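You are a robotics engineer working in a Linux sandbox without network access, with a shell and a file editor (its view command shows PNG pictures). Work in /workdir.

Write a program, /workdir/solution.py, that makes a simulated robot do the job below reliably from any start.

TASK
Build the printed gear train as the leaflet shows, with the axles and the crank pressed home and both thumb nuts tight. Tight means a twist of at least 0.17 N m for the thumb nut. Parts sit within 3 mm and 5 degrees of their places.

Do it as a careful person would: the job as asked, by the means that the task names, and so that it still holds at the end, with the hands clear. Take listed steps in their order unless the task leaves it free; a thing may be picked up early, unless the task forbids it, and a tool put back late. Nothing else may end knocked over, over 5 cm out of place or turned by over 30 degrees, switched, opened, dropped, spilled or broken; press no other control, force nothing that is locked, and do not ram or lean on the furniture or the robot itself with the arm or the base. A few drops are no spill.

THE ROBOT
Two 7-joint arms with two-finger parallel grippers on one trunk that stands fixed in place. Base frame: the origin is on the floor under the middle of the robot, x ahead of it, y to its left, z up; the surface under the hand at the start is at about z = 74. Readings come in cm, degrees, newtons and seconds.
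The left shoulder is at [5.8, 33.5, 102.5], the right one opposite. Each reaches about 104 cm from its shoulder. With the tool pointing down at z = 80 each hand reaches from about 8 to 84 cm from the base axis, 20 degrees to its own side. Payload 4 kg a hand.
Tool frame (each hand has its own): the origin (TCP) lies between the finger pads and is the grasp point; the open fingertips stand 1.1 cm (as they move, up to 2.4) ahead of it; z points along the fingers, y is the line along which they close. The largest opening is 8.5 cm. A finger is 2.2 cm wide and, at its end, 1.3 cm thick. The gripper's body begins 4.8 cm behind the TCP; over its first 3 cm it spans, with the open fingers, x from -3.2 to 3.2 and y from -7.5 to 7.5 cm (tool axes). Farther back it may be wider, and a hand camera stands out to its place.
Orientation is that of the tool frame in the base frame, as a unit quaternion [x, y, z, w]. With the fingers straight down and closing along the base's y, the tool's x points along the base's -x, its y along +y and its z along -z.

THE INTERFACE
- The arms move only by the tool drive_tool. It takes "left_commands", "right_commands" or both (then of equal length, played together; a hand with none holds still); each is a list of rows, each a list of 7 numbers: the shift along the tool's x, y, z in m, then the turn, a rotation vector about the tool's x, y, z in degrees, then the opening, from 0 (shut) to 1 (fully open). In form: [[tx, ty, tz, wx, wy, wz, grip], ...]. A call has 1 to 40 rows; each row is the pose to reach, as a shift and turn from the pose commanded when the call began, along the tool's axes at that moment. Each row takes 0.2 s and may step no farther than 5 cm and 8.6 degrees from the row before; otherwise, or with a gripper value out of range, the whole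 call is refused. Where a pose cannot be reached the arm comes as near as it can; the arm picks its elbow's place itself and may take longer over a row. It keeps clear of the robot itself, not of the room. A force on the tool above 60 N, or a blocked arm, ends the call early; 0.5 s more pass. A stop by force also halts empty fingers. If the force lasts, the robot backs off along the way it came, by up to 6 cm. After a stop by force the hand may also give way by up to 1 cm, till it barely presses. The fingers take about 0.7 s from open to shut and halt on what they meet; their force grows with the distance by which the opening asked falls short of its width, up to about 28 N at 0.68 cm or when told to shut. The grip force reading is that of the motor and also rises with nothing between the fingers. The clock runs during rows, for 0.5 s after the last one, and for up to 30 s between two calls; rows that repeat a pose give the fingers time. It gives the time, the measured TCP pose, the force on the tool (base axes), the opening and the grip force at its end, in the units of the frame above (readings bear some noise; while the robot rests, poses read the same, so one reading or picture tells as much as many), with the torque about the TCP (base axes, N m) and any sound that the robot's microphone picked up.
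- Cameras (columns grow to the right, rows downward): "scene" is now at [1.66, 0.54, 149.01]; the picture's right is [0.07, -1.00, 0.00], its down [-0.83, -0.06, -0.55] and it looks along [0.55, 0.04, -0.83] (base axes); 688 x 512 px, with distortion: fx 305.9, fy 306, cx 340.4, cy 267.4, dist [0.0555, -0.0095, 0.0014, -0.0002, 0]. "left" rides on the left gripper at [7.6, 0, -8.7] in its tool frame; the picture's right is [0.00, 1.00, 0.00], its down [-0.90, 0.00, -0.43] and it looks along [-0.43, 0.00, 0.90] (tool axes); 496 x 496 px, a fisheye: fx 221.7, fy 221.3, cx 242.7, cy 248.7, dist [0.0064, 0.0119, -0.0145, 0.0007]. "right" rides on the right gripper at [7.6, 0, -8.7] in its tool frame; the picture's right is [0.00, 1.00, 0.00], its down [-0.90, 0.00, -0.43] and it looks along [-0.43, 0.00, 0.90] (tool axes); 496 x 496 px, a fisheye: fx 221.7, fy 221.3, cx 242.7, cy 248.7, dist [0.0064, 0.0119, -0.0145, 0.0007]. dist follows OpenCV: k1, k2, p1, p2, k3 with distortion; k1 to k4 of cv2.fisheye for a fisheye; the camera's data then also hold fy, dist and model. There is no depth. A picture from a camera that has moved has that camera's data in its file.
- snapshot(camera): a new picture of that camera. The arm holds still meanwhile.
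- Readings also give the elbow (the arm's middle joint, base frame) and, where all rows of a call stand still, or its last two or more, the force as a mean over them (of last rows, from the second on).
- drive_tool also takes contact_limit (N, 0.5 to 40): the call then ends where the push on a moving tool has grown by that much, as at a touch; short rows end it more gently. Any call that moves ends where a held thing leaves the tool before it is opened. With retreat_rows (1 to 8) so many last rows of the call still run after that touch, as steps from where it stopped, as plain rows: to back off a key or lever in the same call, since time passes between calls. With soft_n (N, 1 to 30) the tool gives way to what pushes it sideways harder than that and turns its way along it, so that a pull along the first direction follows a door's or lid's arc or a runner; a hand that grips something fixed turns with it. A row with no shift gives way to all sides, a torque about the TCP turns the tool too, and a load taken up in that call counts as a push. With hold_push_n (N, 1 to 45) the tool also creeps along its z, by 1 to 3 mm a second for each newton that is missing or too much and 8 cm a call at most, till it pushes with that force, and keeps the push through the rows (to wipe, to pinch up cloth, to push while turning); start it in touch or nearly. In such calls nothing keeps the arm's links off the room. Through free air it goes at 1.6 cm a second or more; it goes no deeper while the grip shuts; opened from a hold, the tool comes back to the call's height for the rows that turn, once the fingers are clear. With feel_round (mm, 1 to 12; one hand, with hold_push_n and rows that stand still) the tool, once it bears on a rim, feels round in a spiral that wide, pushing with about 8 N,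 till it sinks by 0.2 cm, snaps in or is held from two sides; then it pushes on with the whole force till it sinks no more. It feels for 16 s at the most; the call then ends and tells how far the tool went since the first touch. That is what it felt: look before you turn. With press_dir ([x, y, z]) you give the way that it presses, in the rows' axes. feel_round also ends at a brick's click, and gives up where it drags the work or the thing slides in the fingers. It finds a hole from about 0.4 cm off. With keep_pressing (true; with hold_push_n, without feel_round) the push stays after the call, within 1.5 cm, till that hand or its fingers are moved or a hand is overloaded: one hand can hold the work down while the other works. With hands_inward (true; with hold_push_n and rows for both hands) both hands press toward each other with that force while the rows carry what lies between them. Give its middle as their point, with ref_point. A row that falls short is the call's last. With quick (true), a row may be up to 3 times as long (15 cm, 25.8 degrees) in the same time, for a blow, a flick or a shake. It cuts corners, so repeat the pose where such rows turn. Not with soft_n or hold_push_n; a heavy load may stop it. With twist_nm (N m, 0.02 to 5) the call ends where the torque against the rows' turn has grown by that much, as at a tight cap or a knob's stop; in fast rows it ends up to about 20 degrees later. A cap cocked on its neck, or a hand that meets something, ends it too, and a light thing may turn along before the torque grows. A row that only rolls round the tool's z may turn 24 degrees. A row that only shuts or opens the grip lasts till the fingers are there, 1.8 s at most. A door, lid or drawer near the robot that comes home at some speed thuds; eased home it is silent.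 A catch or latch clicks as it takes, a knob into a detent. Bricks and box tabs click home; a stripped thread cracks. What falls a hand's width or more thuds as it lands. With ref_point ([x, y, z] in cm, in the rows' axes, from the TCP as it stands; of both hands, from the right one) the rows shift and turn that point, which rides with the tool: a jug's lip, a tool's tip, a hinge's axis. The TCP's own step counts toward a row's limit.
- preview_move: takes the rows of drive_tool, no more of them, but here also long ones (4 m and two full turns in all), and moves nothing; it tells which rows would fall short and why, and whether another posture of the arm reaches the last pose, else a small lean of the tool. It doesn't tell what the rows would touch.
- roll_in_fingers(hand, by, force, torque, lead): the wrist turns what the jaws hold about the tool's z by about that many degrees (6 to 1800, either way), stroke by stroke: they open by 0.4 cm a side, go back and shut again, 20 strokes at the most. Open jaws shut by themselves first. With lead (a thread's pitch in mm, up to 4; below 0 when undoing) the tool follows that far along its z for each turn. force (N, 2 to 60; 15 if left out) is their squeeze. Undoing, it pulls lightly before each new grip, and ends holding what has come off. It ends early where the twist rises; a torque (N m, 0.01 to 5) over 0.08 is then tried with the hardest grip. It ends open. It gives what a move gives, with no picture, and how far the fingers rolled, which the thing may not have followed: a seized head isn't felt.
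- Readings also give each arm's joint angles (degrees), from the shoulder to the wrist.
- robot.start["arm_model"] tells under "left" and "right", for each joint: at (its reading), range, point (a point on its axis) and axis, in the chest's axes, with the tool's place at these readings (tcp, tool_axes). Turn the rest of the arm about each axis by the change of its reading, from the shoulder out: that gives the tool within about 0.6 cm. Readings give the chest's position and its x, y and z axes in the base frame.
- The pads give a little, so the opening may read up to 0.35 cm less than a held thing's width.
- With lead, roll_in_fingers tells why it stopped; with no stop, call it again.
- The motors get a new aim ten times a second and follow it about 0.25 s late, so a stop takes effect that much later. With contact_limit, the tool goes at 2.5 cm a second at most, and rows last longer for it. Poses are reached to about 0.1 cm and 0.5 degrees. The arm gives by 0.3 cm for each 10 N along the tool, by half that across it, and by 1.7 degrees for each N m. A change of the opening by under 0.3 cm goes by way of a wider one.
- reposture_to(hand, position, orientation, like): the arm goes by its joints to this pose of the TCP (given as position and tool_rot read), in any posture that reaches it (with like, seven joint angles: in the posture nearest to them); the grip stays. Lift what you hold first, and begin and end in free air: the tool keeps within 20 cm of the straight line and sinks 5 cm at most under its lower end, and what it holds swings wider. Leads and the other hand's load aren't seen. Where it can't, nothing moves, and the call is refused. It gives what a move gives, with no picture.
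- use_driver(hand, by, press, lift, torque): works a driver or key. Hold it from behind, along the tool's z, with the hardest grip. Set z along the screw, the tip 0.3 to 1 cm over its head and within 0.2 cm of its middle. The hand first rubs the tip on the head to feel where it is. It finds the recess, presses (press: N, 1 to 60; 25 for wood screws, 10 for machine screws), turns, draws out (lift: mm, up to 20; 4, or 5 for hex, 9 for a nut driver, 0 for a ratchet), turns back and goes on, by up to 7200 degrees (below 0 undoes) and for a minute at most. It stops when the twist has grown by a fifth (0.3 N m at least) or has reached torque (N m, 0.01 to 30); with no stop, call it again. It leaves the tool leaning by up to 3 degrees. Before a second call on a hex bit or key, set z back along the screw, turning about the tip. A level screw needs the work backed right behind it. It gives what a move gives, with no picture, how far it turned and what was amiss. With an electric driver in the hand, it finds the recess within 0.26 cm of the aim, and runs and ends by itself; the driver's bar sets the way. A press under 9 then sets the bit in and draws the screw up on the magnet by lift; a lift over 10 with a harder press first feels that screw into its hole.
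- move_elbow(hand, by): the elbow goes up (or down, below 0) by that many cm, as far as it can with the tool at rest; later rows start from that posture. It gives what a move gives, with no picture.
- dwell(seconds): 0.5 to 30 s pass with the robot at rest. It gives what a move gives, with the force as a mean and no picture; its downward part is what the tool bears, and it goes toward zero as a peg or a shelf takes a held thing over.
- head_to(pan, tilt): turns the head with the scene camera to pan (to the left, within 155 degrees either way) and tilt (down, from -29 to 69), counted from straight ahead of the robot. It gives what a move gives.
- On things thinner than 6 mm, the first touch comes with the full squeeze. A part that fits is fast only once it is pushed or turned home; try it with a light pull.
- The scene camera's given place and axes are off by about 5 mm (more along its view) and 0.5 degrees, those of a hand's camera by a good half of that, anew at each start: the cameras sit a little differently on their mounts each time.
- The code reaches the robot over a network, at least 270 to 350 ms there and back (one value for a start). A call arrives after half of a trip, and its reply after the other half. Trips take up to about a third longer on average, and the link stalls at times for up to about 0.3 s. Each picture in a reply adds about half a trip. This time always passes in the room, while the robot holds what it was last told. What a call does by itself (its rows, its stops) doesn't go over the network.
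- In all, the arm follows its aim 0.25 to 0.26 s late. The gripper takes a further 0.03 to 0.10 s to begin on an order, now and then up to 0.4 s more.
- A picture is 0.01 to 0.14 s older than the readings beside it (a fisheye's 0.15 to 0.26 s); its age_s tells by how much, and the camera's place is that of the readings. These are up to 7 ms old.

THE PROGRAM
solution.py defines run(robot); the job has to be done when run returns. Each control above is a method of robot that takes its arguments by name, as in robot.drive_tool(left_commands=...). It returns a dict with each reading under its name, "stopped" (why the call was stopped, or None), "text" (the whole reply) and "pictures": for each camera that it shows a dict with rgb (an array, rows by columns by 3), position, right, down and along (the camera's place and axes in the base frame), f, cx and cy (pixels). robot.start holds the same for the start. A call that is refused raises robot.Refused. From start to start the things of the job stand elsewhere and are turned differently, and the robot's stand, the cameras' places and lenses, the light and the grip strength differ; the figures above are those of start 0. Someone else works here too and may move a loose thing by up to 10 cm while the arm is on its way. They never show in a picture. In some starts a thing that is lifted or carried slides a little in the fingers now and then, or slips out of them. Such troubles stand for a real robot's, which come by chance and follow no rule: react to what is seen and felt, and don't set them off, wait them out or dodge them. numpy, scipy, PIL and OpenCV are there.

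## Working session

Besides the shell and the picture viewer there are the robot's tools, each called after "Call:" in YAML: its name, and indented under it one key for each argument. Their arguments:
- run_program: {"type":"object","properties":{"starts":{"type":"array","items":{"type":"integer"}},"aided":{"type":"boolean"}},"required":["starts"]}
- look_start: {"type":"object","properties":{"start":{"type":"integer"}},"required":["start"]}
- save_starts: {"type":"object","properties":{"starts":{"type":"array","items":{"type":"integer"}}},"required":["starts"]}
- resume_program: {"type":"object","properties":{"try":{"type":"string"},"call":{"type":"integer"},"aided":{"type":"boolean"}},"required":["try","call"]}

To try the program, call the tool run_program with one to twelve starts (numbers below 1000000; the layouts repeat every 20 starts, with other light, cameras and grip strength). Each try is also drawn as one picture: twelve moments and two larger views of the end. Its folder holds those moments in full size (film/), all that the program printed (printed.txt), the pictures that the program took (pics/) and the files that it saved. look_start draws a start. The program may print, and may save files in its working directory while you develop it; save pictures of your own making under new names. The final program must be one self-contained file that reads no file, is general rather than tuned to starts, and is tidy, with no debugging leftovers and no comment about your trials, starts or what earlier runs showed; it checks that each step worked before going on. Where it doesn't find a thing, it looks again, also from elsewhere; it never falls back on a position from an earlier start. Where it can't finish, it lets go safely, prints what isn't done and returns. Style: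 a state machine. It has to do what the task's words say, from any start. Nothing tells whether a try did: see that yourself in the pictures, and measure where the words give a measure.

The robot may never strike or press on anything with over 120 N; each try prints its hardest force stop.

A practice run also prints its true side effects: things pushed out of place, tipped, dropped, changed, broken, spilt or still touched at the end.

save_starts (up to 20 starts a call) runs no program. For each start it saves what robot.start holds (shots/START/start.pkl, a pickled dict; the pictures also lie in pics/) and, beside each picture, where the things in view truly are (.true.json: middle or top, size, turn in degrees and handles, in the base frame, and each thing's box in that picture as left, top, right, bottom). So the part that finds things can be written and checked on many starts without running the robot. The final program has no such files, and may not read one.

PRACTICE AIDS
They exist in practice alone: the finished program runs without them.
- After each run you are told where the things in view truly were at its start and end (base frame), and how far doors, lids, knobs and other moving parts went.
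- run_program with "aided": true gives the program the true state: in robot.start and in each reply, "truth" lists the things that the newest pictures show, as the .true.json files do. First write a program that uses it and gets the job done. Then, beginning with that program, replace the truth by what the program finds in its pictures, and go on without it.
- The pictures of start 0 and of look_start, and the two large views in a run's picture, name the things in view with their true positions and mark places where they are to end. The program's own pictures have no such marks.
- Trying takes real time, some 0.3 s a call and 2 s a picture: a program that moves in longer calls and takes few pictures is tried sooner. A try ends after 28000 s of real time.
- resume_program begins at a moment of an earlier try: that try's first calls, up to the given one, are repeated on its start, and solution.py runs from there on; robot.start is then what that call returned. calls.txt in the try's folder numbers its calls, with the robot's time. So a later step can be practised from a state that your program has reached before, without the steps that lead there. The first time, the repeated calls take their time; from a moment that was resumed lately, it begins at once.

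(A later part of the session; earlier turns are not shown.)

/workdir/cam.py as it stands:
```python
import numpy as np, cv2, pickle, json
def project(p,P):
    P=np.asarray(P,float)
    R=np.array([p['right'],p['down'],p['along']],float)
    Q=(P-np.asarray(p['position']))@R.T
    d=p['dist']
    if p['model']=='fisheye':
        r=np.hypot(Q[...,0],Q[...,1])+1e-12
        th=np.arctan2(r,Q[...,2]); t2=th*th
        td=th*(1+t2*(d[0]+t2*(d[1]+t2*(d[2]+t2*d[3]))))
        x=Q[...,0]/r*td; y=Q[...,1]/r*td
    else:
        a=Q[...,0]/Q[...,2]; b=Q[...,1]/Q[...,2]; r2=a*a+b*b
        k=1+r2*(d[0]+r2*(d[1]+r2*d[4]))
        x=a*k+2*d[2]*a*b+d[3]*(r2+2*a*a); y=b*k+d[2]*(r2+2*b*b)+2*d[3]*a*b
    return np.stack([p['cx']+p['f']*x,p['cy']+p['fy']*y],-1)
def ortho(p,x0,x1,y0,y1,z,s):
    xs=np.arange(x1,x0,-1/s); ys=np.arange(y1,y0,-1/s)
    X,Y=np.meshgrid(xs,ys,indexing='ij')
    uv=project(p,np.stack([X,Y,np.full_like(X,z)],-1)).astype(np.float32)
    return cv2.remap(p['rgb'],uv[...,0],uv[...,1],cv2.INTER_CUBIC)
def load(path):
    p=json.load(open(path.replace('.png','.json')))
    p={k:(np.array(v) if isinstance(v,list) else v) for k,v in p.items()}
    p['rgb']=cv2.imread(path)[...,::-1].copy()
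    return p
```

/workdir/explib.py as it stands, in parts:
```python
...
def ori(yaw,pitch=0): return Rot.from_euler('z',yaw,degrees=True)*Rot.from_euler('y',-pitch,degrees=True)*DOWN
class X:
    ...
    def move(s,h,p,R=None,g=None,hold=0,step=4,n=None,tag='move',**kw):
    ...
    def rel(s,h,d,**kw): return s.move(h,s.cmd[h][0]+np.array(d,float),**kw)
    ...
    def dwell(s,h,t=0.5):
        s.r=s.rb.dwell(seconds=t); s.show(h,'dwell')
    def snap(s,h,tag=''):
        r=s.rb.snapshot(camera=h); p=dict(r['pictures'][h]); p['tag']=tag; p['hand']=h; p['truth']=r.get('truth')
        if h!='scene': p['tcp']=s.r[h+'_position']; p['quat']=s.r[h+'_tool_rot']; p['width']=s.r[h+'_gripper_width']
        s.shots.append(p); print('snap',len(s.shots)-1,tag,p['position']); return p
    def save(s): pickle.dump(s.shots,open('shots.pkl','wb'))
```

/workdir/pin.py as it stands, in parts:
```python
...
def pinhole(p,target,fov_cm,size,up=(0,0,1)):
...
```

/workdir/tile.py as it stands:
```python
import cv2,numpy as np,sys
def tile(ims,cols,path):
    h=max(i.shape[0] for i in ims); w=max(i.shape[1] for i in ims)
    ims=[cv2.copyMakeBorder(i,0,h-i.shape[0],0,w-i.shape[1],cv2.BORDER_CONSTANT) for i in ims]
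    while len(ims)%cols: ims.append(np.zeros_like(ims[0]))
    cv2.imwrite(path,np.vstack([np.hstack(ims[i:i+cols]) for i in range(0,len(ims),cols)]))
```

Call:
run_program:
  starts: [0]

```text
start 0: the program ran to its end; ended at 173 s after 118 calls; force stops 0; side effects: none; picture: runs/005_start0/film.png
truly, at the start (base frame, cm): gear train base middle [42.8, 4.7, 77.9], turned -90.0 degrees; bridge pillar middle [64.8, 25.9, 75.9], turned -136.0 degrees; bridge pillar middle [50.4, 19.0, 75.9], turned 145.0 degrees; drive pinion middle [46.1, 36.4, 77.0], turned -116.0 degrees; double gear middle [41.1, -18.2, 74.9], turned 62.0 degrees; double gear middle [47.3, 27.4, 74.9], turned 69.0 degrees; gear spacer middle [40.8, -25.9, 74.4], turned 161.0 degrees; double gear middle [57.2, -28.8, 74.9], turned 100.0 degrees; gear spacer middle [39.3, 25.4, 74.9], turned 86.0 degrees; output gear middle [56.8, 27.5, 74.5], turned 66.0 degrees; gear spacer middle [50.4, -19.5, 75.3], turned 162.0 degrees; gear bridge middle [64.1, 3.6, 75.9], turned -91.0 degrees; steel axle middle [59.1, 16.7, 77.4], turned 89.0 degrees; steel axle middle [59.1, 13.1, 77.4], turned 89.0 degrees; steel axle middle [59.0, 9.5, 77.4], turned 89.0 degrees; steel axle middle [59.0, 5.9, 77.4], turned 89.0 degrees
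truly, at the end (base frame, cm): gear train base middle [42.8, 4.7, 77.9], turned -90.0 degrees; bridge pillar middle [64.8, 25.9, 75.9], turned -136.0 degrees; bridge pillar middle [50.4, 19.0, 75.9], turned 145.0 degrees; drive pinion middle [46.1, 36.4, 77.0], turned -116.0 degrees; double gear middle [41.1, -18.2, 74.9], turned 62.0 degrees; double gear middle [47.3, 27.4, 74.9], turned 69.0 degrees; gear spacer middle [40.8, -25.9, 74.4], turned 161.0 degrees; double gear middle [57.2, -28.8, 74.9], turned 100.0 degrees; gear spacer middle [39.3, 25.4, 74.9], turned 86.0 degrees; output gear middle [56.8, 27.5, 74.5], turned 66.0 degrees; gear spacer middle [50.4, -19.5, 75.3], turned 162.0 degrees; gear bridge middle [64.1, 3.6, 75.9], turned -91.0 degrees; steel axle middle [59.1, 16.7, 77.4], turned 89.0 degrees; steel axle middle [59.1, 13.1, 77.4], turned 89.0 degrees; steel axle middle [59.0, 9.5, 77.4], turned 89.0 degrees; steel axle middle [59.0, 5.9, 77.4], turned 89.0 degrees
, -0.4, 0.0] M=[0.02, 0.01, 0.01] w=0.02 gf=22.8 q7=143.4 
snap 27 grip [ 39.27  27.11 108.42]
move       t=131.2 p=[43.08  4.68 87.86] e=[ 0.08 -0.32 -0.14] er=[0.115 0.    0.   ] F=[-0.4, -0.5, -0.6] M=[-0.05, 0.03, -0.01] w=8.52 gf=0.1 q7=114.9 
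snap 28 r [35.48  4.72 96.51]
move       t=134.4 p=[42.96  4.91 91.91] e=[-0.04 -0.09 -0.09] er=[ 0.106 -0.044  0.078] F=[-0.3, -0.2, 0.4] M=[0.01, 0.02, -0.01] w=8.52 gf=0.0 q7=77.1 
snap 29 r [ 37.54  10.35 100.53]
move       t=137.7 p=[43.04  5.02 85.84] e=[ 0.04  0.02 -0.16] er=[-0.162 -0.162  0.162] F=[-0.5, 0.0, 0.8] M=[-0.03, 0.0, 0.0] w=8.52 gf=0.0 q7=37.7 
snap 30 r [43.01 12.74 94.48]
move       t=140.3 p=[43.04 -2.04 86.07] e=[ 0.04 -0.04  0.07] er=[-0.162 -0.162  0.162] F=[-0.3, -0.4, -0.5] M=[0.02, -0.05, -0.02] w=8.52 gf=0.0 q7=42.8 
snap 31 r [43.01  5.67 94.69]
move       t=143.5 p=[43.18  5.04 91.99] e=[ 0.18  0.04 -0.01] er=[ 0.15  -0.062  0.134] F=[-0.1, 0.6, -1.0] M=[0.03, 0.01, 0.02] w=8.52 gf=0.0 q7=-0.5 
snap 32 r [ 48.55  10.49 100.67]
move       t=146.8 p=[43.05  4.89 86.01] e=[ 0.05 -0.11  0.01] er=[-0.     0.115 -0.   ] F=[0.1, 1.0, 0.2] M=[-0.02, -0.01, 0.02] w=8.52 gf=0.2 q7=-38.8 
snap 33 r [50.72  4.95 94.63]
move       t=151.2 p=[50.05 -5.03 92.03] e=[ 0.05 -0.03  0.03] er=[ 0.    -0.162 -0.081] F=[-0.3, -0.5, 0.0] M=[-0.02, -0.02, 0.0] w=8.52 gf=0.0 q7=51.6 
snap 34 r [ 50.02   2.66 100.68]
move       t=155.6 p=[54.04  0.03 84.96] e=[ 0.04  0.03 -0.04] er=[ 0.115  0.    -0.229] F=[-0.5, -0.2, 0.0] M=[-0.01, 0.0, -0.01] w=8.52 gf=0.1 q7=127.2 
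snap 35 r [46.43  0.1  93.64]
move       t=159.1 p=[ 61.92 -23.25  84.98] e=[-0.08 -0.25 -0.02] er=[0. 0. 0.] F=[0.0, 0.5, -0.3] M=[0.01, -0.02, -0.03] w=8.52 gf=0.0 q7=150.9 
snap 36 r [ 54.32 -23.18  93.65]
move       t=161.6 p=[ 67.04 -23.08  81.86] e=[ 0.04 -0.08 -0.14] er=[0. 0. 0.] F=[0.6, -1.0, -1.1] M=[0.03, -0.02, 0.01] w=8.52 gf=0.0 q7=153.9 
snap 37 r [ 59.41 -23.01  90.53]
move       t=164.9 p=[ 64.98 -23.03  82.02] e=[-0.02 -0.03  0.02] er=[-0.168  0.194 -0.028] F=[0.6, -0.5, 1.3] M=[0.0, 0.0, 0.0] w=8.52 gf=0.1 q7=112.7 
snap 38 r [ 59.63 -17.57  90.66]
move       t=168.1 p=[ 64.09 -23.01  81.05] e=[ 0.09 -0.01  0.05] er=[ 0.    -0.162  0.162] F=[-0.5, -0.6, -0.1] M=[0.03, 0.02, 0.01] w=8.52 gf=0.1 q7=73.5 
snap 39 r [ 64.05 -15.33  89.7 ]
move       t=172.6 p=[ 67.97 -16.01  81.  ] e=[-0.03 -0.01  0.  ] er=[ 0.115  0.229 -0.229] F=[0.4, -0.9, -0.4] M=[0.02, -0.02, 0.01] w=8.52 gf=0.1 q7=149.4 
snap 40 r [ 60.4  -15.96  89.7 ]
```

```bash
cd /workdir; grep -E "fine |fine end" runs/005_start0/printed.txt | grep -v "t=" | tr -d '\n' | sed 's/   fine 0/\n/g; s/   fine [0-9]//g'; echo; grep -E "snap" runs/005_start0/printed.txt | tr '\n' ';'; tail -3 runs/005_start0/printed.txt
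```

```text
 [-0.01  0.02  0.09]
 [-0.12  0.02 -0.04] [ 0.01  0.05 -0.02] [ 0.11 -0.06  0.1 ] [-0.01  0.05 -0.05]   fine end [ 0.   -0.07 -0.03]
 [ 0.11  0.13 -0.33] [-0.04 -0.11  0.08] [-0.08  0.02  0.06] [0.04 0.01 0.18]   fine end [-0.04 -0.02 -0.07]
 [ 0.   -0.04 -0.12] [-0.02 -0.03  0.05] [-0.03 -0.03  0.03] [0.09 0.09 0.  ]   fine end [-0.11 -0.03  0.  ]
 [-0.02 -0.08 -0.07] [-0.04  0.01  0.  ] [0.08 0.03 0.05] [-0.05  0.02  0.03]   fine end [0.05 0.02 0.03]
 [0.08 0.04 0.03] [-0.02  0.03  0.05] [-0.01  0.04 -0.07] [-0.1  -0.07 -0.04]   fine end [0.04 0.01 0.  ]
 [-0.07 -0.01  0.23] [ 0.04  0.02 -0.11] [-0.05  0.    0.01] [ 0.05  0.03 -0.01]   fine end [0.05 0.03 0.  ]
 [-0.03  0.07 -0.08] [ 0.05 -0.04  0.07] [-0.01  0.04  0.05] [ 0.   -0.02  0.01]
 [0.06 0.08 0.07] [-0.03 -0.07 -0.05] [-0.04  0.06  0.05] [ 0.    0.02 -0.09]
 [-0.01  0.07  0.01] [ 0.08 -0.04  0.01] [-0.04 -0.02  0.01] [-0.04 -0.02  0.01]   fine end [-0.02  0.08  0.02]
snap 0 base [35.4   5.06 96.52];snap 1 base [37.38 12.12 94.64];snap 2 base [37.44 -2.92 94.67];snap 3 base [ 39.71  -0.25 100.63];snap 4 base [42.89 -2.6  94.56];snap 5 base [42.92  6.41 94.61];snap 6 base [42.91 -8.6  94.62];snap 7 base [ 48.38  -0.36 100.64];snap 8 base [48.66  5.01 94.7 ];snap 9 base [ 43.02  -2.63 100.6 ];snap 10 part [58.82  6.49 94.69];snap 11 part [55.56  4.66 93.76];snap 12 part [55.43  5.1  93.65];snap 13 part [44.36 36.51 92.74];snap 14 part [38.55 36.38 92.21];snap 15 part [42.35 29.82 92.17];snap 16 part [49.94 29.87 92.12];snap 17 part [39.51 32.65 92.16];snap 18 part [46.41 27.53 92.04];snap 19 part [46.62 27.51 88.2 ];snap 20 part [39.66 27.47 89.15];snap 21 grip [ 39.27  27.11 108.43];snap 22 grip [ 39.27  27.11 108.43];snap 23 grip [ 39.27  27.11 108.43];snap 24 grip [ 39.27  27.11 108.43];snap 25 grip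 [ 39.27  27.11 108.43];snap 26 grip [ 39.27  27.11 108.43];snap 27 grip [ 39.27  27.11 108.42];snap 28 r [35.48  4.72 96.51];snap 29 r [ 37.54  10.35 100.53];snap 30 r [43.01 12.74 94.48];snap 31 r [43.01  5.67 94.69];snap 32 r [ 48.55  10.49 100.67];snap 33 r [50.72  4.95 94.63];snap 34 r [ 50.02   2.66 100.68];snap 35 r [46.43  0.1  93.64];snap 36 r [ 54.32 -23.18  93.65];snap 37 r [ 59.41 -23.01  90.53];snap 38 r [ 59.63 -17.57  90.66];snap 39 r [ 64.05 -15.33  89.7 ];snap 40 r [ 60.4  -15.96  89.7 ];snap 39 r [ 64.05 -15.33  89.7 ]
move       t=172.6 p=[ 67.97 -16.01  81.  ] e=[-0.03 -0.01  0.  ] er=[ 0.115  0.229 -0.229] F=[0.4, -0.9, -0.4] M=[0.02, -0.02, 0.01] w=8.52 gf=0.1 q7=149.4 
snap 40 r [ 60.4  -15.96  89.7 ]
```

```bash
cd /workdir; python3 - <<'E'
import sys; sys.path.insert(0,'/workdir')
from tile import *; from pin import *
S=pickle.load(open('runs/005_start0/shots.pkl','rb'))
def pv(i,t,f,up=None):
    p=S[i]; return pinhole(p,t,f,(500,500),up=(0,0,1) if up is None else up)[...,::-1]
ims=[pv(i,[46.1,36.4,78],8) for i in (13,14,15,16,17)]+[pv(19,[47.3,27.4,75],7,(1,0,0)),pv(20,[47.3,27.4,75],7),pv(19,[56.8,27.5,75],7),pv(18,[50.4,19,76],7)]
tile(ims,3,'v/a.png')
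ims=[pv(i,[66,-23.3,75.5],8) for i in (36,37,38,39)]+[pv(40,[68.5,-16,75],6),pv(36,[68.5,-16,75],6),pv(5,[42.8,16.7,79],8),pv(1,[42.8,16.7,79],8),pv(10,[59.1,13.1,78],8)]
tile(ims,3,'v/b.png')
E
```

```text
(no output)
```

View /workdir/v/a.png

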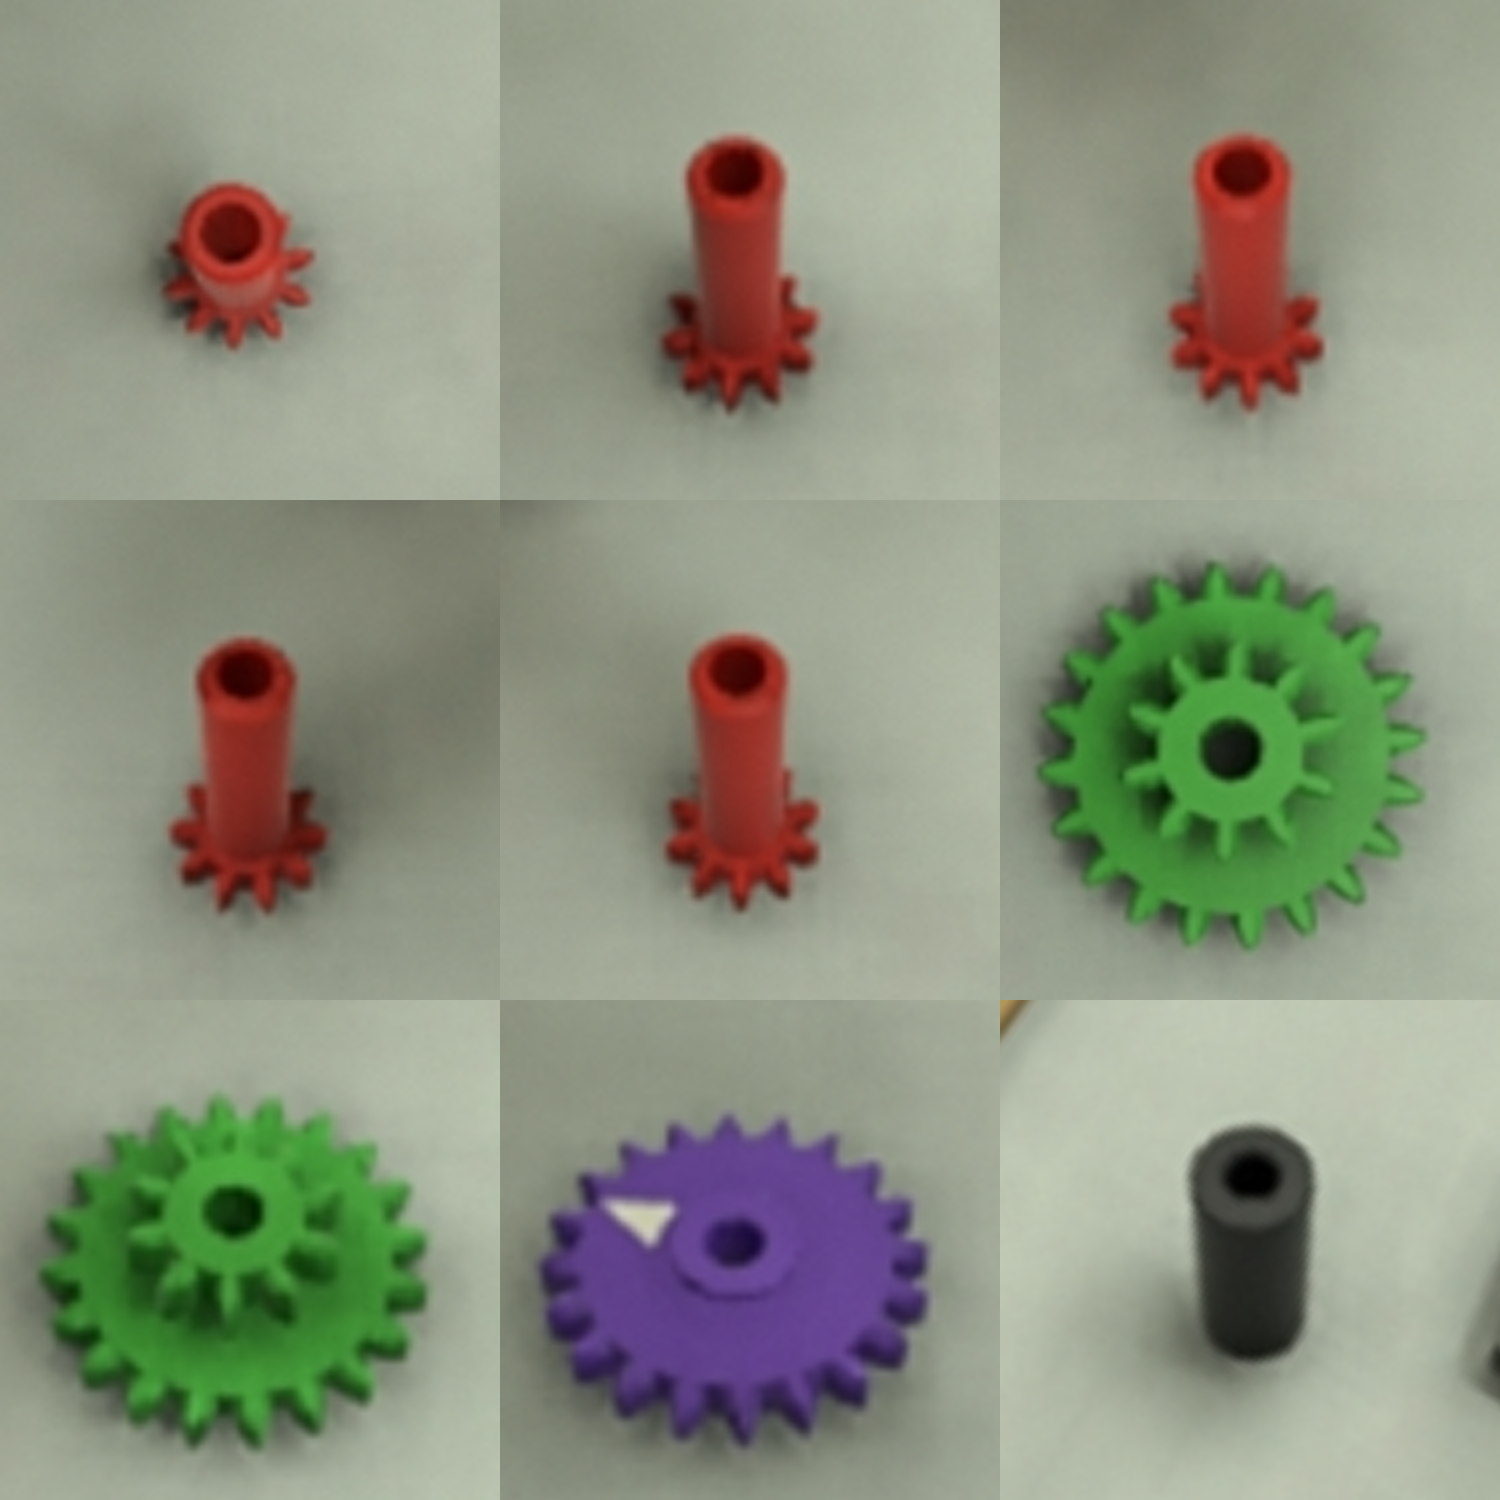

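View /workdir/v/b.png

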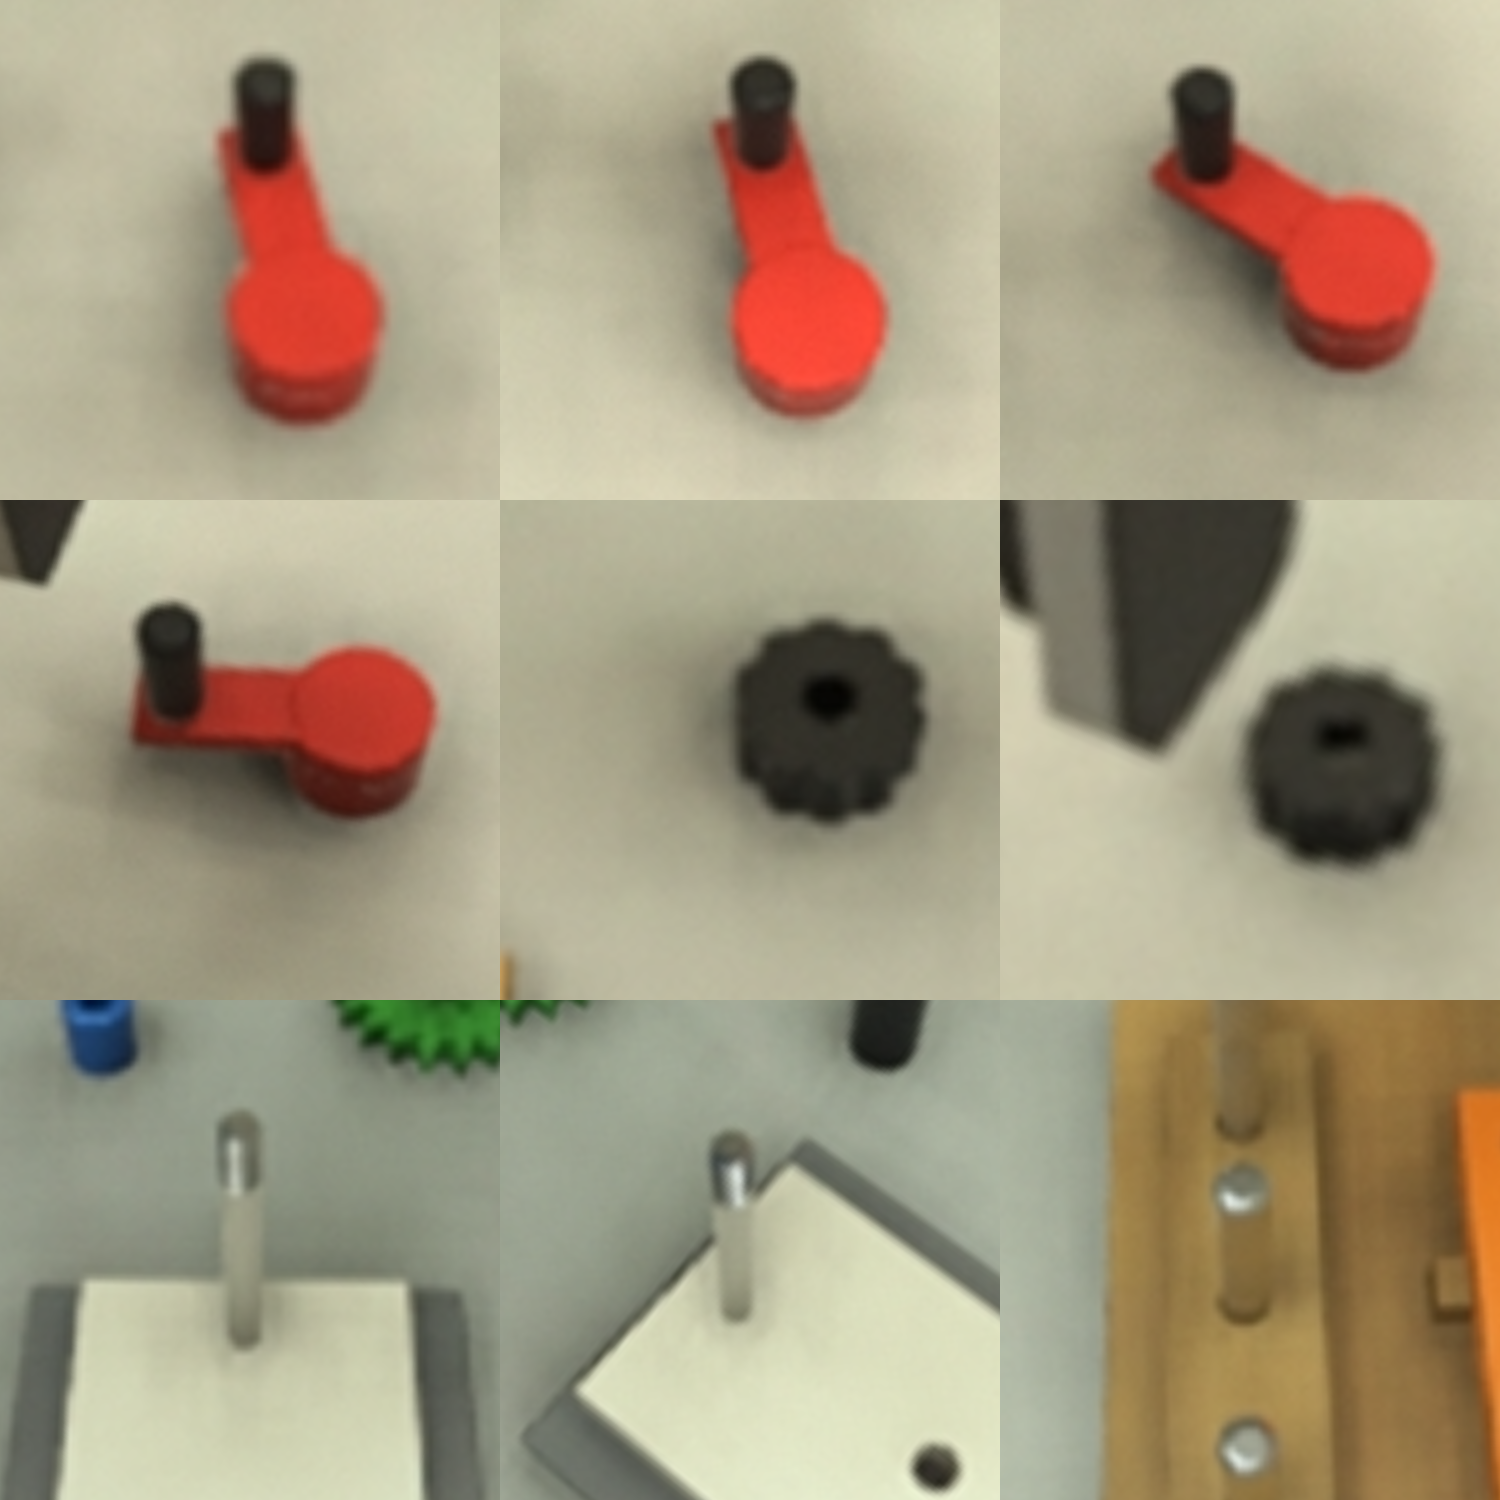

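```bash
cd /workdir; cat > ba0.py <<'E'
from cam import *
from scipy.optimize import least_squares
from scipy.spatial.transform import Rotation as Rot
from scipy.ndimage import gaussian_filter1d
np.set_printoptions(precision=3,suppress=True,linewidth=200)
def corr(p,d):
    R=np.array([p['right'],p['down'],p['along']]).T
    q=dict(p); q['position']=p['position']+R@d[:3]
    R2=R@Rot.from_rotvec(d[3:6],degrees=True).as_matrix()
    q['right'],q['down'],q['along']=R2.T
    return q
def edges(img,uv,n,reach):
    s=np.arange(-reach-2,reach+2.01,0.25)
    P=(uv[:,None]+s[None,:,None]*n[:,None]).astype(np.float32)
    pr=cv2.remap(img,P[...,0],P[...,1],cv2.INTER_CUBIC)
    g=gaussian_filter1d(pr,2.5,axis=1,order=1)*4
    g=g[:,7:-7]; s=s[7:-7]
    k=np.clip(g.argmax(1),1,len(s)-2); i=np.arange(len(k))
    a,b,c=g[i,k-1],g[i,k],g[i,k+1]
    ok=(b>a)&(b>c)
    return s[k]+0.25*0.5*(a-c)/np.minimum(a-2*b+c,-1e-6), b*ok
def base_pts(b,g):
    z,pitch,r,L,W,c=g
    a=np.radians(np.arange(0,360,20)); P=[];N=[]
    for i in range(5):
        n=np.c_[np.cos(a),np.sin(a),0*a]; P.append(n*r+[(i-2)*pitch,0,z]); N.append(n)
    t=np.linspace(-.47,.47,30)
    for s in(1,-1):
        P.append(np.c_[t*L+c,0*t+s*W/2,0*t+z]); N.append(np.tile([0,-s,0],(30,1)))
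    t=np.linspace(-.42,.42,10)
    for s in(1,-1):
        P.append(np.c_[0*t+s*L/2+c,t*W,0*t+z]); N.append(np.tile([-s,0,0],(10,1)))
    R=Rot.from_euler('z',b[2],degrees=True)
    return R.apply(np.vstack(P))+[b[0],b[1],0],R.apply(np.vstack(N))
if __name__=='__main__':
  S=pickle.load(open('runs/005_start0/shots.pkl','rb'))
  views=list(range(10))+list(range(28,35))
  x=np.r_[np.zeros(12),42.8,4.7,-90,75.9,3.6,0.42,26.4,6.0,0]
  for it,reach in enumerate([12,8,5,3,2,1.5,1.5]):
    obs=[]
    for i in views:
        p=S[i]; k=0 if p['hand']=='left' else 6; q=corr(p,x[k:k+6])
        P,N=base_pts(x[12:15],x[15:]); uv=project(q,P)
        T=np.cross(N,[0,0,1]); t=project(q,P+.01*T)-uv; n=np.c_[-t[:,1],t[:,0]]; n/=np.linalg.norm(n,axis=1)[:,None]
        n*=np.sign(((project(q,P+.01*N)-uv)*n).sum(1))[:,None]
        img=p['rgb'].astype(np.float32).mean(2)
        d,st=edges(img,uv,n,reach)
        ok=(st>10)&(uv[:,1]<280)&(np.hypot(uv[:,0]-243,uv[:,1]-248)<225)
        ok[90:]&=((q['position']-P)*N).sum(1)[90:]>0
        obs.append((p,k,ok,uv+d[:,None]*n,n))
    def res(x):
        P,_=base_pts(x[12:15],x[15:])
        return np.concatenate([((project(corr(p,x[k:k+6]),P[ok])-m[ok])*n[ok]).sum(1) for p,k,ok,m,n in obs])
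    r=least_squares(res,x,loss='cauchy',f_scale=max(.3,reach/6)); x=r.x
    print(reach,len(r.fun),np.median(abs(r.fun)),x)
  k=0
  for i,o in zip(views,obs):
    n=o[2].sum(); print(i,n,np.median(abs(r.fun[k:k+n])).round(3)); k+=n
  np.save('ba0.npy',x)
  for i in views[:3]+views[-3:]:
    p=S[i]; Rt=Rot.from_quat(p['quat']); print(Rt.inv().apply(p['position']-p['tcp']),Rt.inv().apply([p['right'],p['down'],p['along']]).ravel())
E
python3 ba0.py
```

```text
12 2180 0.2816345812945835 [ -0.238   0.804  -1.754  -0.543   0.297  -0.169   0.121   0.715  -2.223  -0.056  -0.107   0.272  42.838   4.766 -89.855  78.327   3.75    0.335  26.383   6.031   0.008]
8 2274 0.14153032001009436 [ -0.235   0.623  -1.329  -0.486   0.293  -0.167   0.112   0.521  -1.796  -0.029  -0.083   0.252  42.837   4.766 -89.846  77.859   3.749   0.383  26.388   6.029   0.008]
5 2263 0.14018520007076773 [ -0.234   0.582  -1.242  -0.487   0.292  -0.169   0.111   0.485  -1.707  -0.011  -0.08    0.254  42.838   4.765 -89.846  77.764   3.749   0.383  26.388   6.028   0.007]
3 2258 0.13857791159761096 [ -0.234   0.459  -0.984  -0.489   0.296  -0.171   0.109   0.368  -1.447   0.008  -0.076   0.255  42.839   4.765 -89.846  77.48    3.749   0.383  26.387   6.027   0.007]
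2 2257 0.13678687240532378 [ -0.235   0.369  -0.795  -0.489   0.298  -0.171   0.107   0.284  -1.256   0.026  -0.071   0.256  42.84    4.764 -89.847  77.271   3.749   0.383  26.387   6.026   0.005]
1.5 2256 0.13592790961554013 [ -0.235   0.327  -0.708  -0.49    0.298  -0.172   0.106   0.243  -1.169   0.028  -0.069   0.257  42.84    4.764 -89.847  77.175   3.749   0.383  26.386   6.026   0.005]
1.5 2256 0.13475807590779 [ -0.235   0.347  -0.748  -0.489   0.299  -0.171   0.106   0.261  -1.209   0.027  -0.07    0.257  42.84    4.764 -89.848  77.219   3.749   0.383  26.386   6.026   0.005]
0 137 0.11
1 138 0.083
2 136 0.215
3 166 0.112
4 124 0.155
5 150 0.171
6 64 0.117
7 129 0.155
8 137 0.127
9 149 0.14
28 137 0.094
29 128 0.321
30 117 0.1
31 146 0.101
32 126 0.222
33 138 0.186
34 134 0.124
[ 7.61  0.08 -8.61] [-0.002  1.     0.    -0.902 -0.001 -0.431 -0.431 -0.001  0.902]
[ 7.62  0.05 -8.61] [-0.002  1.     0.001 -0.902 -0.001 -0.432 -0.432 -0.001  0.902]
[ 7.6   0.06 -8.6 ] [-0.002  1.     0.    -0.902 -0.001 -0.431 -0.431 -0.001  0.902]
[ 7.674 -0.048 -8.66 ] [-0.002  1.    -0.003 -0.903 -0.003 -0.43  -0.43   0.002  0.903]
[ 7.653 -0.06  -8.635] [-0.001  1.    -0.    -0.903 -0.001 -0.429 -0.429 -0.     0.903]
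[ 7.69  -0.016 -8.65 ] [-0.002  1.    -0.002 -0.903 -0.003 -0.431 -0.431  0.001  0.903]
```

```bash
cd /workdir; cat explib.py - > solution.py <<'E'
def run(robot):
    x=X(robot)
    try: go(x)
    finally: x.save()
def hole(i): return np.array([42.84+(i-2)*3.75*0.0027,4.765+(2-i)*3.75])
def go(x):
    h='left'
    x.move('right',[45,-30,105])
    # tilted calibration views
    for p,yaw,pitch in (([45,5,88],0,25),([38,5,88],0,-25),([43,5,90],90,25),([43,8,90],90,-25)):
        x.move(h,p,ori(yaw,pitch),hold=3); x.snap(h,'base')
    x.move(h,[51,8,88],ori(90),g=0); x.move(h,[51,8,77.2],hold=1)
    x.rel(h,[0,0,-1.5],n=15,contact_limit=3,tag='table'); x.dwell(h)
    x.move(h,[51,8,86]); x.move(h,[42.8,6.6,86]); x.move(h,[42.8,6.6,79.2])
    x.rel(h,[0,0,-2],n=20,contact_limit=3,tag='base'); x.dwell(h)
    x.move(h,[42.8,6.6,88],g=0.35)
    ax=[(59.1,16.7),(59.1,13.1),(59.0,9.5),(59.0,5.9),(58.95,2.3)]
    for i in range(2):
        x.move(h,[*ax[i],86],g=0.3); x.move(h,[*ax[i],80.9],hold=1); x.snap(h,'pregrasp')
        x.rel(h,[0,0,0],g=0,hold=1,tag='grip'); x.rel(h,[0,0,3],step=1,tag='lift'); x.rel(h,[0,0,4],tag='lift');x.snap(h,'held')
        x.move(h,[*hole(i),88]); x.move(h,[*hole(i),83.2],hold=1); x.snap(h,'over')
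        if i==0:
            x.rel(h,[0,0,-2.5],n=25,contact_limit=4,tag='touch'); x.dwell(h); x.snap(h,'touch')
            for F in (5,10,20,30,40):
                x.rel(h,[0,0,0],hold=7,hold_push_n=F,tag='push%d'%F)
        else:
            x.rel(h,[0.2,0,-2.5],n=25,contact_limit=4,tag='touch'); x.dwell(h)
            x.rel(h,[0,0,0],hold=3,hold_push_n=30,feel_round=4,tag='feel')
        x.snap(h,'pushed')
        x.rel(h,[0,0,0],g=0.25,hold=1,tag='open'); x.rel(h,[0,0,4],tag='up'); x.rel(h,[0,0,0],g=0,hold=1)
        x.rel(h,[0,0,-4],n=20,contact_limit=4,tag='top'); x.dwell(h)
        x.rel(h,[0,0,0],hold=7,hold_push_n=45,tag='push45'); x.rel(h,[0,0,1.5]);x.rel(h,[0,0,-2],n=20,contact_limit=4,tag='top'); x.dwell(h)
        x.rel(h,[0,0,4],g=0.3); p=x.snap(h,'after'); print([(t['name'],t['centre'],t['tilt']) for t in p['truth'] if 'axle' in t['name'] or 'base' in t['name']])
E
```

```text
(no output)
```

Call:
run_program:
  starts: [0]
  aided: true

```text
start 0: the program ran to its end; ended at 137 s after 74 calls; force stops 0; side effects: none; picture: runs/006_start0/film.png
truly, at the start (base frame, cm): gear train base middle [42.8, 4.7, 77.9], turned -90.0 degrees; bridge pillar middle [64.8, 25.9, 75.9], turned -136.0 degrees; bridge pillar middle [50.4, 19.0, 75.9], turned 145.0 degrees; drive pinion middle [46.1, 36.4, 77.0], turned -116.0 degrees; double gear middle [41.1, -18.2, 74.9], turned 62.0 degrees; double gear middle [47.3, 27.4, 74.9], turned 69.0 degrees; gear spacer middle [40.8, -25.9, 74.4], turned 161.0 degrees; double gear middle [57.2, -28.8, 74.9], turned 100.0 degrees; gear spacer middle [39.3, 25.4, 74.9], turned 86.0 degrees; output gear middle [56.8, 27.5, 74.5], turned 66.0 degrees; gear spacer middle [50.4,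 -19.5, 75.3], turned 162.0 degrees; gear bridge middle [64.1, 3.6, 75.9], turned -91.0 degrees; steel axle middle [59.1, 16.7, 77.4], turned 89.0 degrees; steel axle middle [59.1, 13.1, 77.4], turned 89.0 degrees; steel axle middle [59.0, 9.5, 77.4], turned 89.0 degrees; steel axle middle [59.0, 5.9, 77.4], turned 89.0 degrees
truly, at the end (base frame, cm): gear train base middle [43.8, 4.9, 77.9], turned -95.0 degrees; bridge pillar middle [64.8, 25.9, 75.9], turned -136.0 degrees; bridge pillar middle [50.4, 19.0, 75.9], turned 145.0 degrees; drive pinion middle [46.1, 36.4, 77.0], turned -116.0 degrees; double gear middle [41.1, -18.2, 74.9], turned 62.0 degrees; double gear middle [47.3, 27.4, 74.9], turned 69.0 degrees; gear spacer middle [40.8, -25.9, 74.4], turned 161.0 degrees; double gear middle [57.2, -28.8, 74.9], turned 100.0 degrees; gear spacer middle [39.3, 25.4, 74.9], turned 86.0 degrees; output gear middle [56.8, 27.5, 74.5], turned 66.0 degrees; gear spacer middle [50.4, -19.5, 75.3], turned 162.0 degrees; gear bridge middle [64.1, 3.6, 75.9], turned -91.0 degrees; steel axle middle [44.5, 12.4, 78.0], turned 79.0 degrees; steel axle middle [45.5, 7.3, 76.4], turned 68.0 degrees; steel axle middle [59.0, 9.5, 77.4], turned 89.0 degrees; steel axle middle [59.0, 5.9, 77.4], turned 90.0 degrees
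: [-0.01, -0.02, -0.19]']
snap 13 pushed [42.78  1.14 90.93]
open       t=120.7 p=[42.77  8.67 82.3 ] e=[-0.03  0.03  0.01] er=[-0.162 -0.162 -0.162] F=[-1.4, -0.4, -0.3] M=[0.01, -0.03, 0.01] w=2.07 gf=0.1 q7=46.1 
up         t=122.0 p=[42.72  8.89 85.94] e=[-0.08  0.25 -0.35] er=[-0.    -0.162 -0.081] F=[0.0, -0.2, -0.1] M=[0.03, -0.02, -0.01] w=2.07 gf=0.0 q7=47.2 
move       t=123.7 p=[42.74  8.88 85.83] e=[-0.06  0.24 -0.46] er=[ 0.081 -0.081 -0.081] F=[0.0, -0.3, 0.1] M=[-0.01, 0.02, -0.01] w=0.0 gf=23.1 q7=47.1 
top        t=126.6 p=[42.65  8.85 84.17] e=[-0.15  0.21  1.88] er=[ 0.081 -0.081 -0.081] F=[-0.1, -0.5, 0.3] M=[0.03, 0.01, 0.02] w=0.0 gf=18.3 q7=46.5 stopped in row 10 (left hand): the force on the tool changed by as much as was asked; the commanded pose now lies on the row's line, as far along as the tool got
      ["stopped in row 10 (left hand): the force on the tool changed by as much as was asked; the commanded pose now lies on the row's line, as far along as the tool got"]
dwell      t=128.0 p=[42.66  8.84 84.17] e=[ 0.01 -0.01  0.  ] er=[ 0.081 -0.081 -0.081] F=[0.6, -0.9, 0.7] M=[-0.05, -0.02, -0.02] w=0.0 gf=22.8 q7=46.5 
push45     t=130.5 p=[44.02  8.01 83.89] e=[ 1.37 -0.84 -0.28] er=[-1.539 -2.836 -0.162] F=[8.7, -4.1, 41.6] M=[-0.24, -0.28, 0.02] w=0.0 gf=18.2 q7=45.8 
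move       t=131.6 p=[43.23  8.51 84.07] e=[-0.79  0.5  -1.32] er=[-0.486 -1.135 -0.162] F=[1.8, -0.8, 22.7] M=[-0.07, -0.04, -0.03] w=0.0 gf=17.8 q7=46.1 
top        t=133.4 p=[43.38  8.33 84.01] e=[-0.64  0.32  0.62] er=[-0.729 -1.378 -0.162] F=[-0.1, -0.5, 0.4] M=[-0.01, 0.03, 0.0] w=0.0 gf=22.6 q7=46.0 stopped in row 4 (left hand): the force on the tool changed by as much as was asked; the commanded pose now lies on the row's line, as far along as the tool got
      ["stopped in row 4 (left hand): the force on the tool changed by as much as was asked; the commanded pose now lies on the row's line, as far along as the tool got"]
dwell      t=134.8 p=[43.38  8.34 84.05] e=[0.   0.01 0.04] er=[-0.729 -1.378 -0.162] F=[-0.5, -0.1, -0.2] M=[-0.02, 0.02, 0.03] w=0.0 gf=22.6 q7=45.9 
move       t=136.3 p=[43.22  8.41 88.05] e=[-0.16  0.08  0.04] er=[-0.729 -1.378 -0.162] F=[0.7, -0.1, -0.1] M=[0.03, -0.02, -0.01] w=2.61 gf=0.1 q7=47.1 
snap 14 after [43.    0.93 96.74]
[('gear train base', [43.8, 4.9, 77.9], 0), ('steel axle', [44.5, 12.4, 78.0], 2), ('steel axle', [45.5, 7.3, 76.4], 90), ('steel axle', [59.0, 9.5, 77.4], 0), ('steel axle', [59.0, 5.9, 77.4], 0)]
```

```bash
cd /workdir; cat > pr.sh <<'E'
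#!/bin/bash
# print a run's log compactly
d=$(ls -d runs/$1_* | head -1)
grep -v "^move  .* \$" $d/printed.txt | sed 's/ er=\[[^]]*\]//; s/ q7=[^ ]*//; s/  */ /g' | cut -c1-${2:-400}
E
chmod +x pr.sh; ./pr.sh 006
```

```text
snap 0 base [34.59 5.01 92.51]
snap 1 base [34.87 5.02 99.03]
snap 2 base [43.02 -5.52 94.7 ]
snap 3 base [ 43.05 4.83 101.1 ]
table t=23.2 p=[51.01 8.05 76.42] e=[0.01 0.05 0.72] F=[0.7, -0.5, 1.2] M=[0.02, -0.04, 0.01] w=0.0 gf=22.7 stopped in row 11 (left hand): the force on the tool changed by as much as was asked; the commanded pose now lies on the row's line, as far along as the tool got
 ["stopped in row 11 (left hand): the force on the tool changed by as much as was asked; the commanded pose now lies on the row's line, as far along as the tool got"]
dwell t=24.6 p=[51.01 8.04 76.42] e=[ 0. -0.01 0. ] F=[0.6, 0.3, 0.4] M=[0.01, 0.03, 0.01] w=0.0 gf=22.8 
base t=31.6 p=[42.85 6.52 78.37] e=[ 0.05 -0.08 1.17] F=[0.2, -0.9, 0.5] M=[-0.01, 0.0, 0.02] w=0.0 gf=22.9 stopped in row 9 (left hand): the force on the tool changed by as much as was asked; the commanded pose now lies on the row's line, as far along as the tool got
 ["stopped in row 9 (left hand): the force on the tool changed by as much as was asked; the commanded pose now lies on the row's line, as far along as the tool got"]
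dwell t=33.0 p=[42.85 6.52 78.37] e=[0. 0. 0.] F=[-0.3, 0.1, 0.4] M=[0.0, -0.01, 0.02] w=0.0 gf=22.9 
snap 4 pregrasp [59.03 9.18 89.57]
grip t=41.7 p=[59.02 16.83 80.96] e=[-0.08 0.13 0.06] F=[0.8, 1.0, 0.2] M=[-0.01, -0.01, -0.05] w=0.81 gf=27.8 
lift t=43.2 p=[58.95 16.72 83.96] e=[-0.15 0.02 0.06] F=[0.4, -0.3, 0.7] M=[-0.02, 0.0, 0.0] w=0.81 gf=27.7 
lift t=44.3 p=[58.95 16.83 87.98] e=[-0.15 0.13 0.08] F=[-0.1, 0.0, -0.1] M=[0.02, 0.0, 0.0] w=0.81 gf=27.5 
snap 5 held [58.98 9.27 96.66]
snap 6 over [42.78 4.73 92.08]
touch t=52.8 p=[42.77 12.29 82.07] e=[-0.05 0.025 1.37 ] F=[0.6, 1.2, 0.3] M=[0.04, -0.05, 0.02] w=0.81 gf=28.0 stopped in row 15 (left hand): the force on the tool changed by as much as was asked; the commanded pose now lies on the row's line, as far along as the tool got
 ["stopped in row 15 (left hand): the force on the tool changed by as much as was asked; the commanded pose now lies on the row's line, as far along as the tool got"]
dwell t=54.2 p=[42.77 12.29 82.07] e=[0. 0. 0.] F=[1.1, 0.3, -0.2] M=[0.07, -0.05, 0.03] w=0.81 gf=27.2 
snap 7 touch [42.79 4.72 90.67]
push5 t=57.2 p=[42.77 12.29 82.03] e=[ 0. 0. -0.04] F=[1.1, 1.2, 4.0] M=[0.07, 0.01, -0.01] w=0.81 gf=27.9 
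push10 t=59.7 p=[42.75 12.24 81.81] e=[-0.02 -0.05 -0.22] F=[0.1, 2.5, 10.0] M=[0.05, 0.0, 0.01] w=0.81 gf=27.7 
push20 t=62.3 p=[42.79 12.1 81.21] e=[ 0.04 -0.14 -0.6 ] F=[-1.0, 0.6, 18.9] M=[-0.01, 0.12, -0.04] w=0.81 gf=28.0 
 ['heard: snap']
push30 t=64.7 p=[42.78 12.06 79.19] e=[-0.01 -0.04 -2.02] F=[-0.9, -0.5, 18.0] M=[0.0, 0.07, -0.04] w=0.81 gf=27.6 
push40 t=67.2 p=[42.78 12.02 78.42] e=[ 0. -0.04 -0.77] F=[-7.4, 2.6, 38.6] M=[0.12, 0.3, 0.01] w=0.81 gf=27.7 
snap 8 pushed [42.76 4.5 87.05]
open t=70.1 p=[42.76 12.02 78.45] e=[-0.02 0. 0.03] F=[0.1, -0.6, -0.3] M=[0.02, -0.05, 0.02] w=2.18 gf=0.1 
up t=71.2 p=[42.59 12.42 80.69] e=[-0.19 0.4 -1.73] F=[-0.3, -0.2, -0.3] M=[-0.02, -0.04, 0.01] w=2.18 gf=0.0 
top t=74.0 p=[42.66 12.4 80.68] e=[-0.12 0.38 2.26] F=[1.6, -0.5, -0.6] M=[0.0, -0.07, -0.01] w=0.76 gf=27.9 stopped in row 2 (left hand): the force on the tool changed by as much as was asked; the commanded pose now lies on the row's line, as far along as the tool got
 ["stopped in row 2 (left hand): the force on the tool changed by as much as was asked; the commanded pose now lies on the row's line, as far along as the tool got"]
dwell t=75.3 p=[42.66 12.38 80.68] e=[ 0. -0.02 0. ] F=[2.1, 2.7, -0.3] M=[0.07, -0.1, 0.0] w=0.76 gf=27.8 
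push45 t=77.8 p=[42.71 12.17 78.42] e=[ 0.05 -0.23 -2.26] F=[-7.2, 4.8, 42.8] M=[0.13, 0.32, 0.0] w=0.76 gf=28.1 
top t=80.5 p=[42.72 12.18 78.43] e=[0.01 0.01 0.51] F=[0.6, -1.9, -0.4] M=[-0.09, 0.0, 0.02] w=0.76 gf=28.1 stopped in row 3 (left hand): the force on the tool changed by as much as was asked; the commanded pose now lies on the row's line, as far along as the tool got
 ["stopped in row 3 (left hand): the force on the tool changed by as much as was asked; the commanded pose now lies on the row's line, as far along as the tool got"]
dwell t=81.8 p=[42.71 12.19 78.44] e=[-0.01 0.01 0.01] F=[2.6, -3.5, -0.4] M=[-0.13, -0.06, 0.04] w=0.76 gf=27.1 
snap 9 after [42.68 4.87 90.95]
[('gear train base', [42.8, 4.7, 77.9], 0), ('steel axle', [42.7, 12.1, 77.9], 3), ('steel axle', [59.1, 13.1, 77.4], 0), ('steel axle', [59.0, 9.5, 77.4], 0), ('steel axle', [59.0, 5.9, 77.4], 0)]
snap 10 pregrasp [59.05 5.78 89.57]
grip t=88.9 p=[59.01 13.3 80.97] e=[-0.09 0.2 0.07] F=[0.5, 0.9, 0.2] M=[0.02, -0.03, 0.01] w=0.79 gf=28.0 
lift t=90.4 p=[58.97 13.16 83.93] e=[-0.13 0.06 0.03] F=[0.6, -0.2, -0.7] M=[0.02, 0.0, 0.01] w=0.79 gf=27.9 
lift t=91.5 p=[58.86 13.17 87.85] e=[-0.24 0.07 -0.05] F=[-0.2, -0.2, -0.1] M=[-0.02, 0.03, 0.0] w=0.79 gf=27.8 
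snap 11 held [58.92 5.58 96.48]
snap 12 over [42.82 1.14 91.78]
touch t=99.2 p=[42.8 8.68 82.47] e=[-0.23 0.165 1.77 ] F=[0.0, -0.4, 0.2] M=[0.0, 0.02, -0.04] w=0.79 gf=27.9 stopped in row 11 (left hand): the force on the tool changed by as much as was asked; the commanded pose now lies on the row's line, as far along as the tool got
 ["stopped in row 11 (left hand): the force on the tool changed by as much as was asked; the commanded pose now lies on the row's line, as far along as the tool got"]
dwell t=100.5 p=[42.8 8.68 82.47] e=[0. 0. 0.] F=[-0.6, 1.0, 0.6] M=[-0.02, -0.02, -0.04] w=0.79 gf=27.8 
feel t=118.0 p=[42.8 8.64 82.29] e=[ 0. -0.04 -0.18] F=[0.6, -1.3, 6.8] M=[-0.14, 0.02, 0.0] w=0.79 gf=27.9 
 ['the left tool went since the first touch: [-0.01, -0.02, -0.19]']
snap 13 pushed [42.78 1.14 90.93]
open t=120.7 p=[42.77 8.67 82.3 ] e=[-0.03 0.03 0.01] F=[-1.4, -0.4, -0.3] M=[0.01, -0.03, 0.01] w=2.07 gf=0.1 
up t=122.0 p=[42.72 8.89 85.94] e=[-0.08 0.25 -0.35] F=[0.0, -0.2, -0.1] M=[0.03, -0.02, -0.01] w=2.07 gf=0.0 
top t=126.6 p=[42.65 8.85 84.17] e=[-0.15 0.21 1.88] F=[-0.1, -0.5, 0.3] M=[0.03, 0.01, 0.02] w=0.0 gf=18.3 stopped in row 10 (left hand): the force on the tool changed by as much as was asked; the commanded pose now lies on the row's line, as far along as the tool got
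 ["stopped in row 10 (left hand): the force on the tool changed by as much as was asked; the commanded pose now lies on the row's line, as far along as the tool got"]
dwell t=128.0 p=[42.66 8.84 84.17] e=[ 0.01 -0.01 0. ] F=[0.6, -0.9, 0.7] M=[-0.05, -0.02, -0.02] w=0.0 gf=22.8 
push45 t=130.5 p=[44.02 8.01 83.89] e=[ 1.37 -0.84 -0.28] F=[8.7, -4.1, 41.6] M=[-0.24, -0.28, 0.02] w=0.0 gf=18.2 
top t=133.4 p=[43.38 8.33 84.01] e=[-0.64 0.32 0.62] F=[-0.1, -0.5, 0.4] M=[-0.01, 0.03, 0.0] w=0.0 gf=22.6 stopped in row 4 (left hand): the force on the tool changed by as much as was asked; the commanded pose now lies on the row's line, as far along as the tool got
 ["stopped in row 4 (left hand): the force on the tool changed by as much as was asked; the commanded pose now lies on the row's line, as far along as the tool got"]
dwell t=134.8 p=[43.38 8.34 84.05] e=[0. 0.01 0.04] F=[-0.5, -0.1, -0.2] M=[-0.02, 0.02, 0.03] w=0.0 gf=22.6 
snap 14 after [43. 0.93 96.74]
[('gear train base', [43.8, 4.9, 77.9], 0), ('steel axle', [44.5, 12.4, 78.0], 2), ('steel axle', [45.5, 7.3, 76.4], 90), ('steel axle', [59.0, 9.5, 77.4], 0), ('steel axle', [59.0, 5.9, 77.4], 0)]
```

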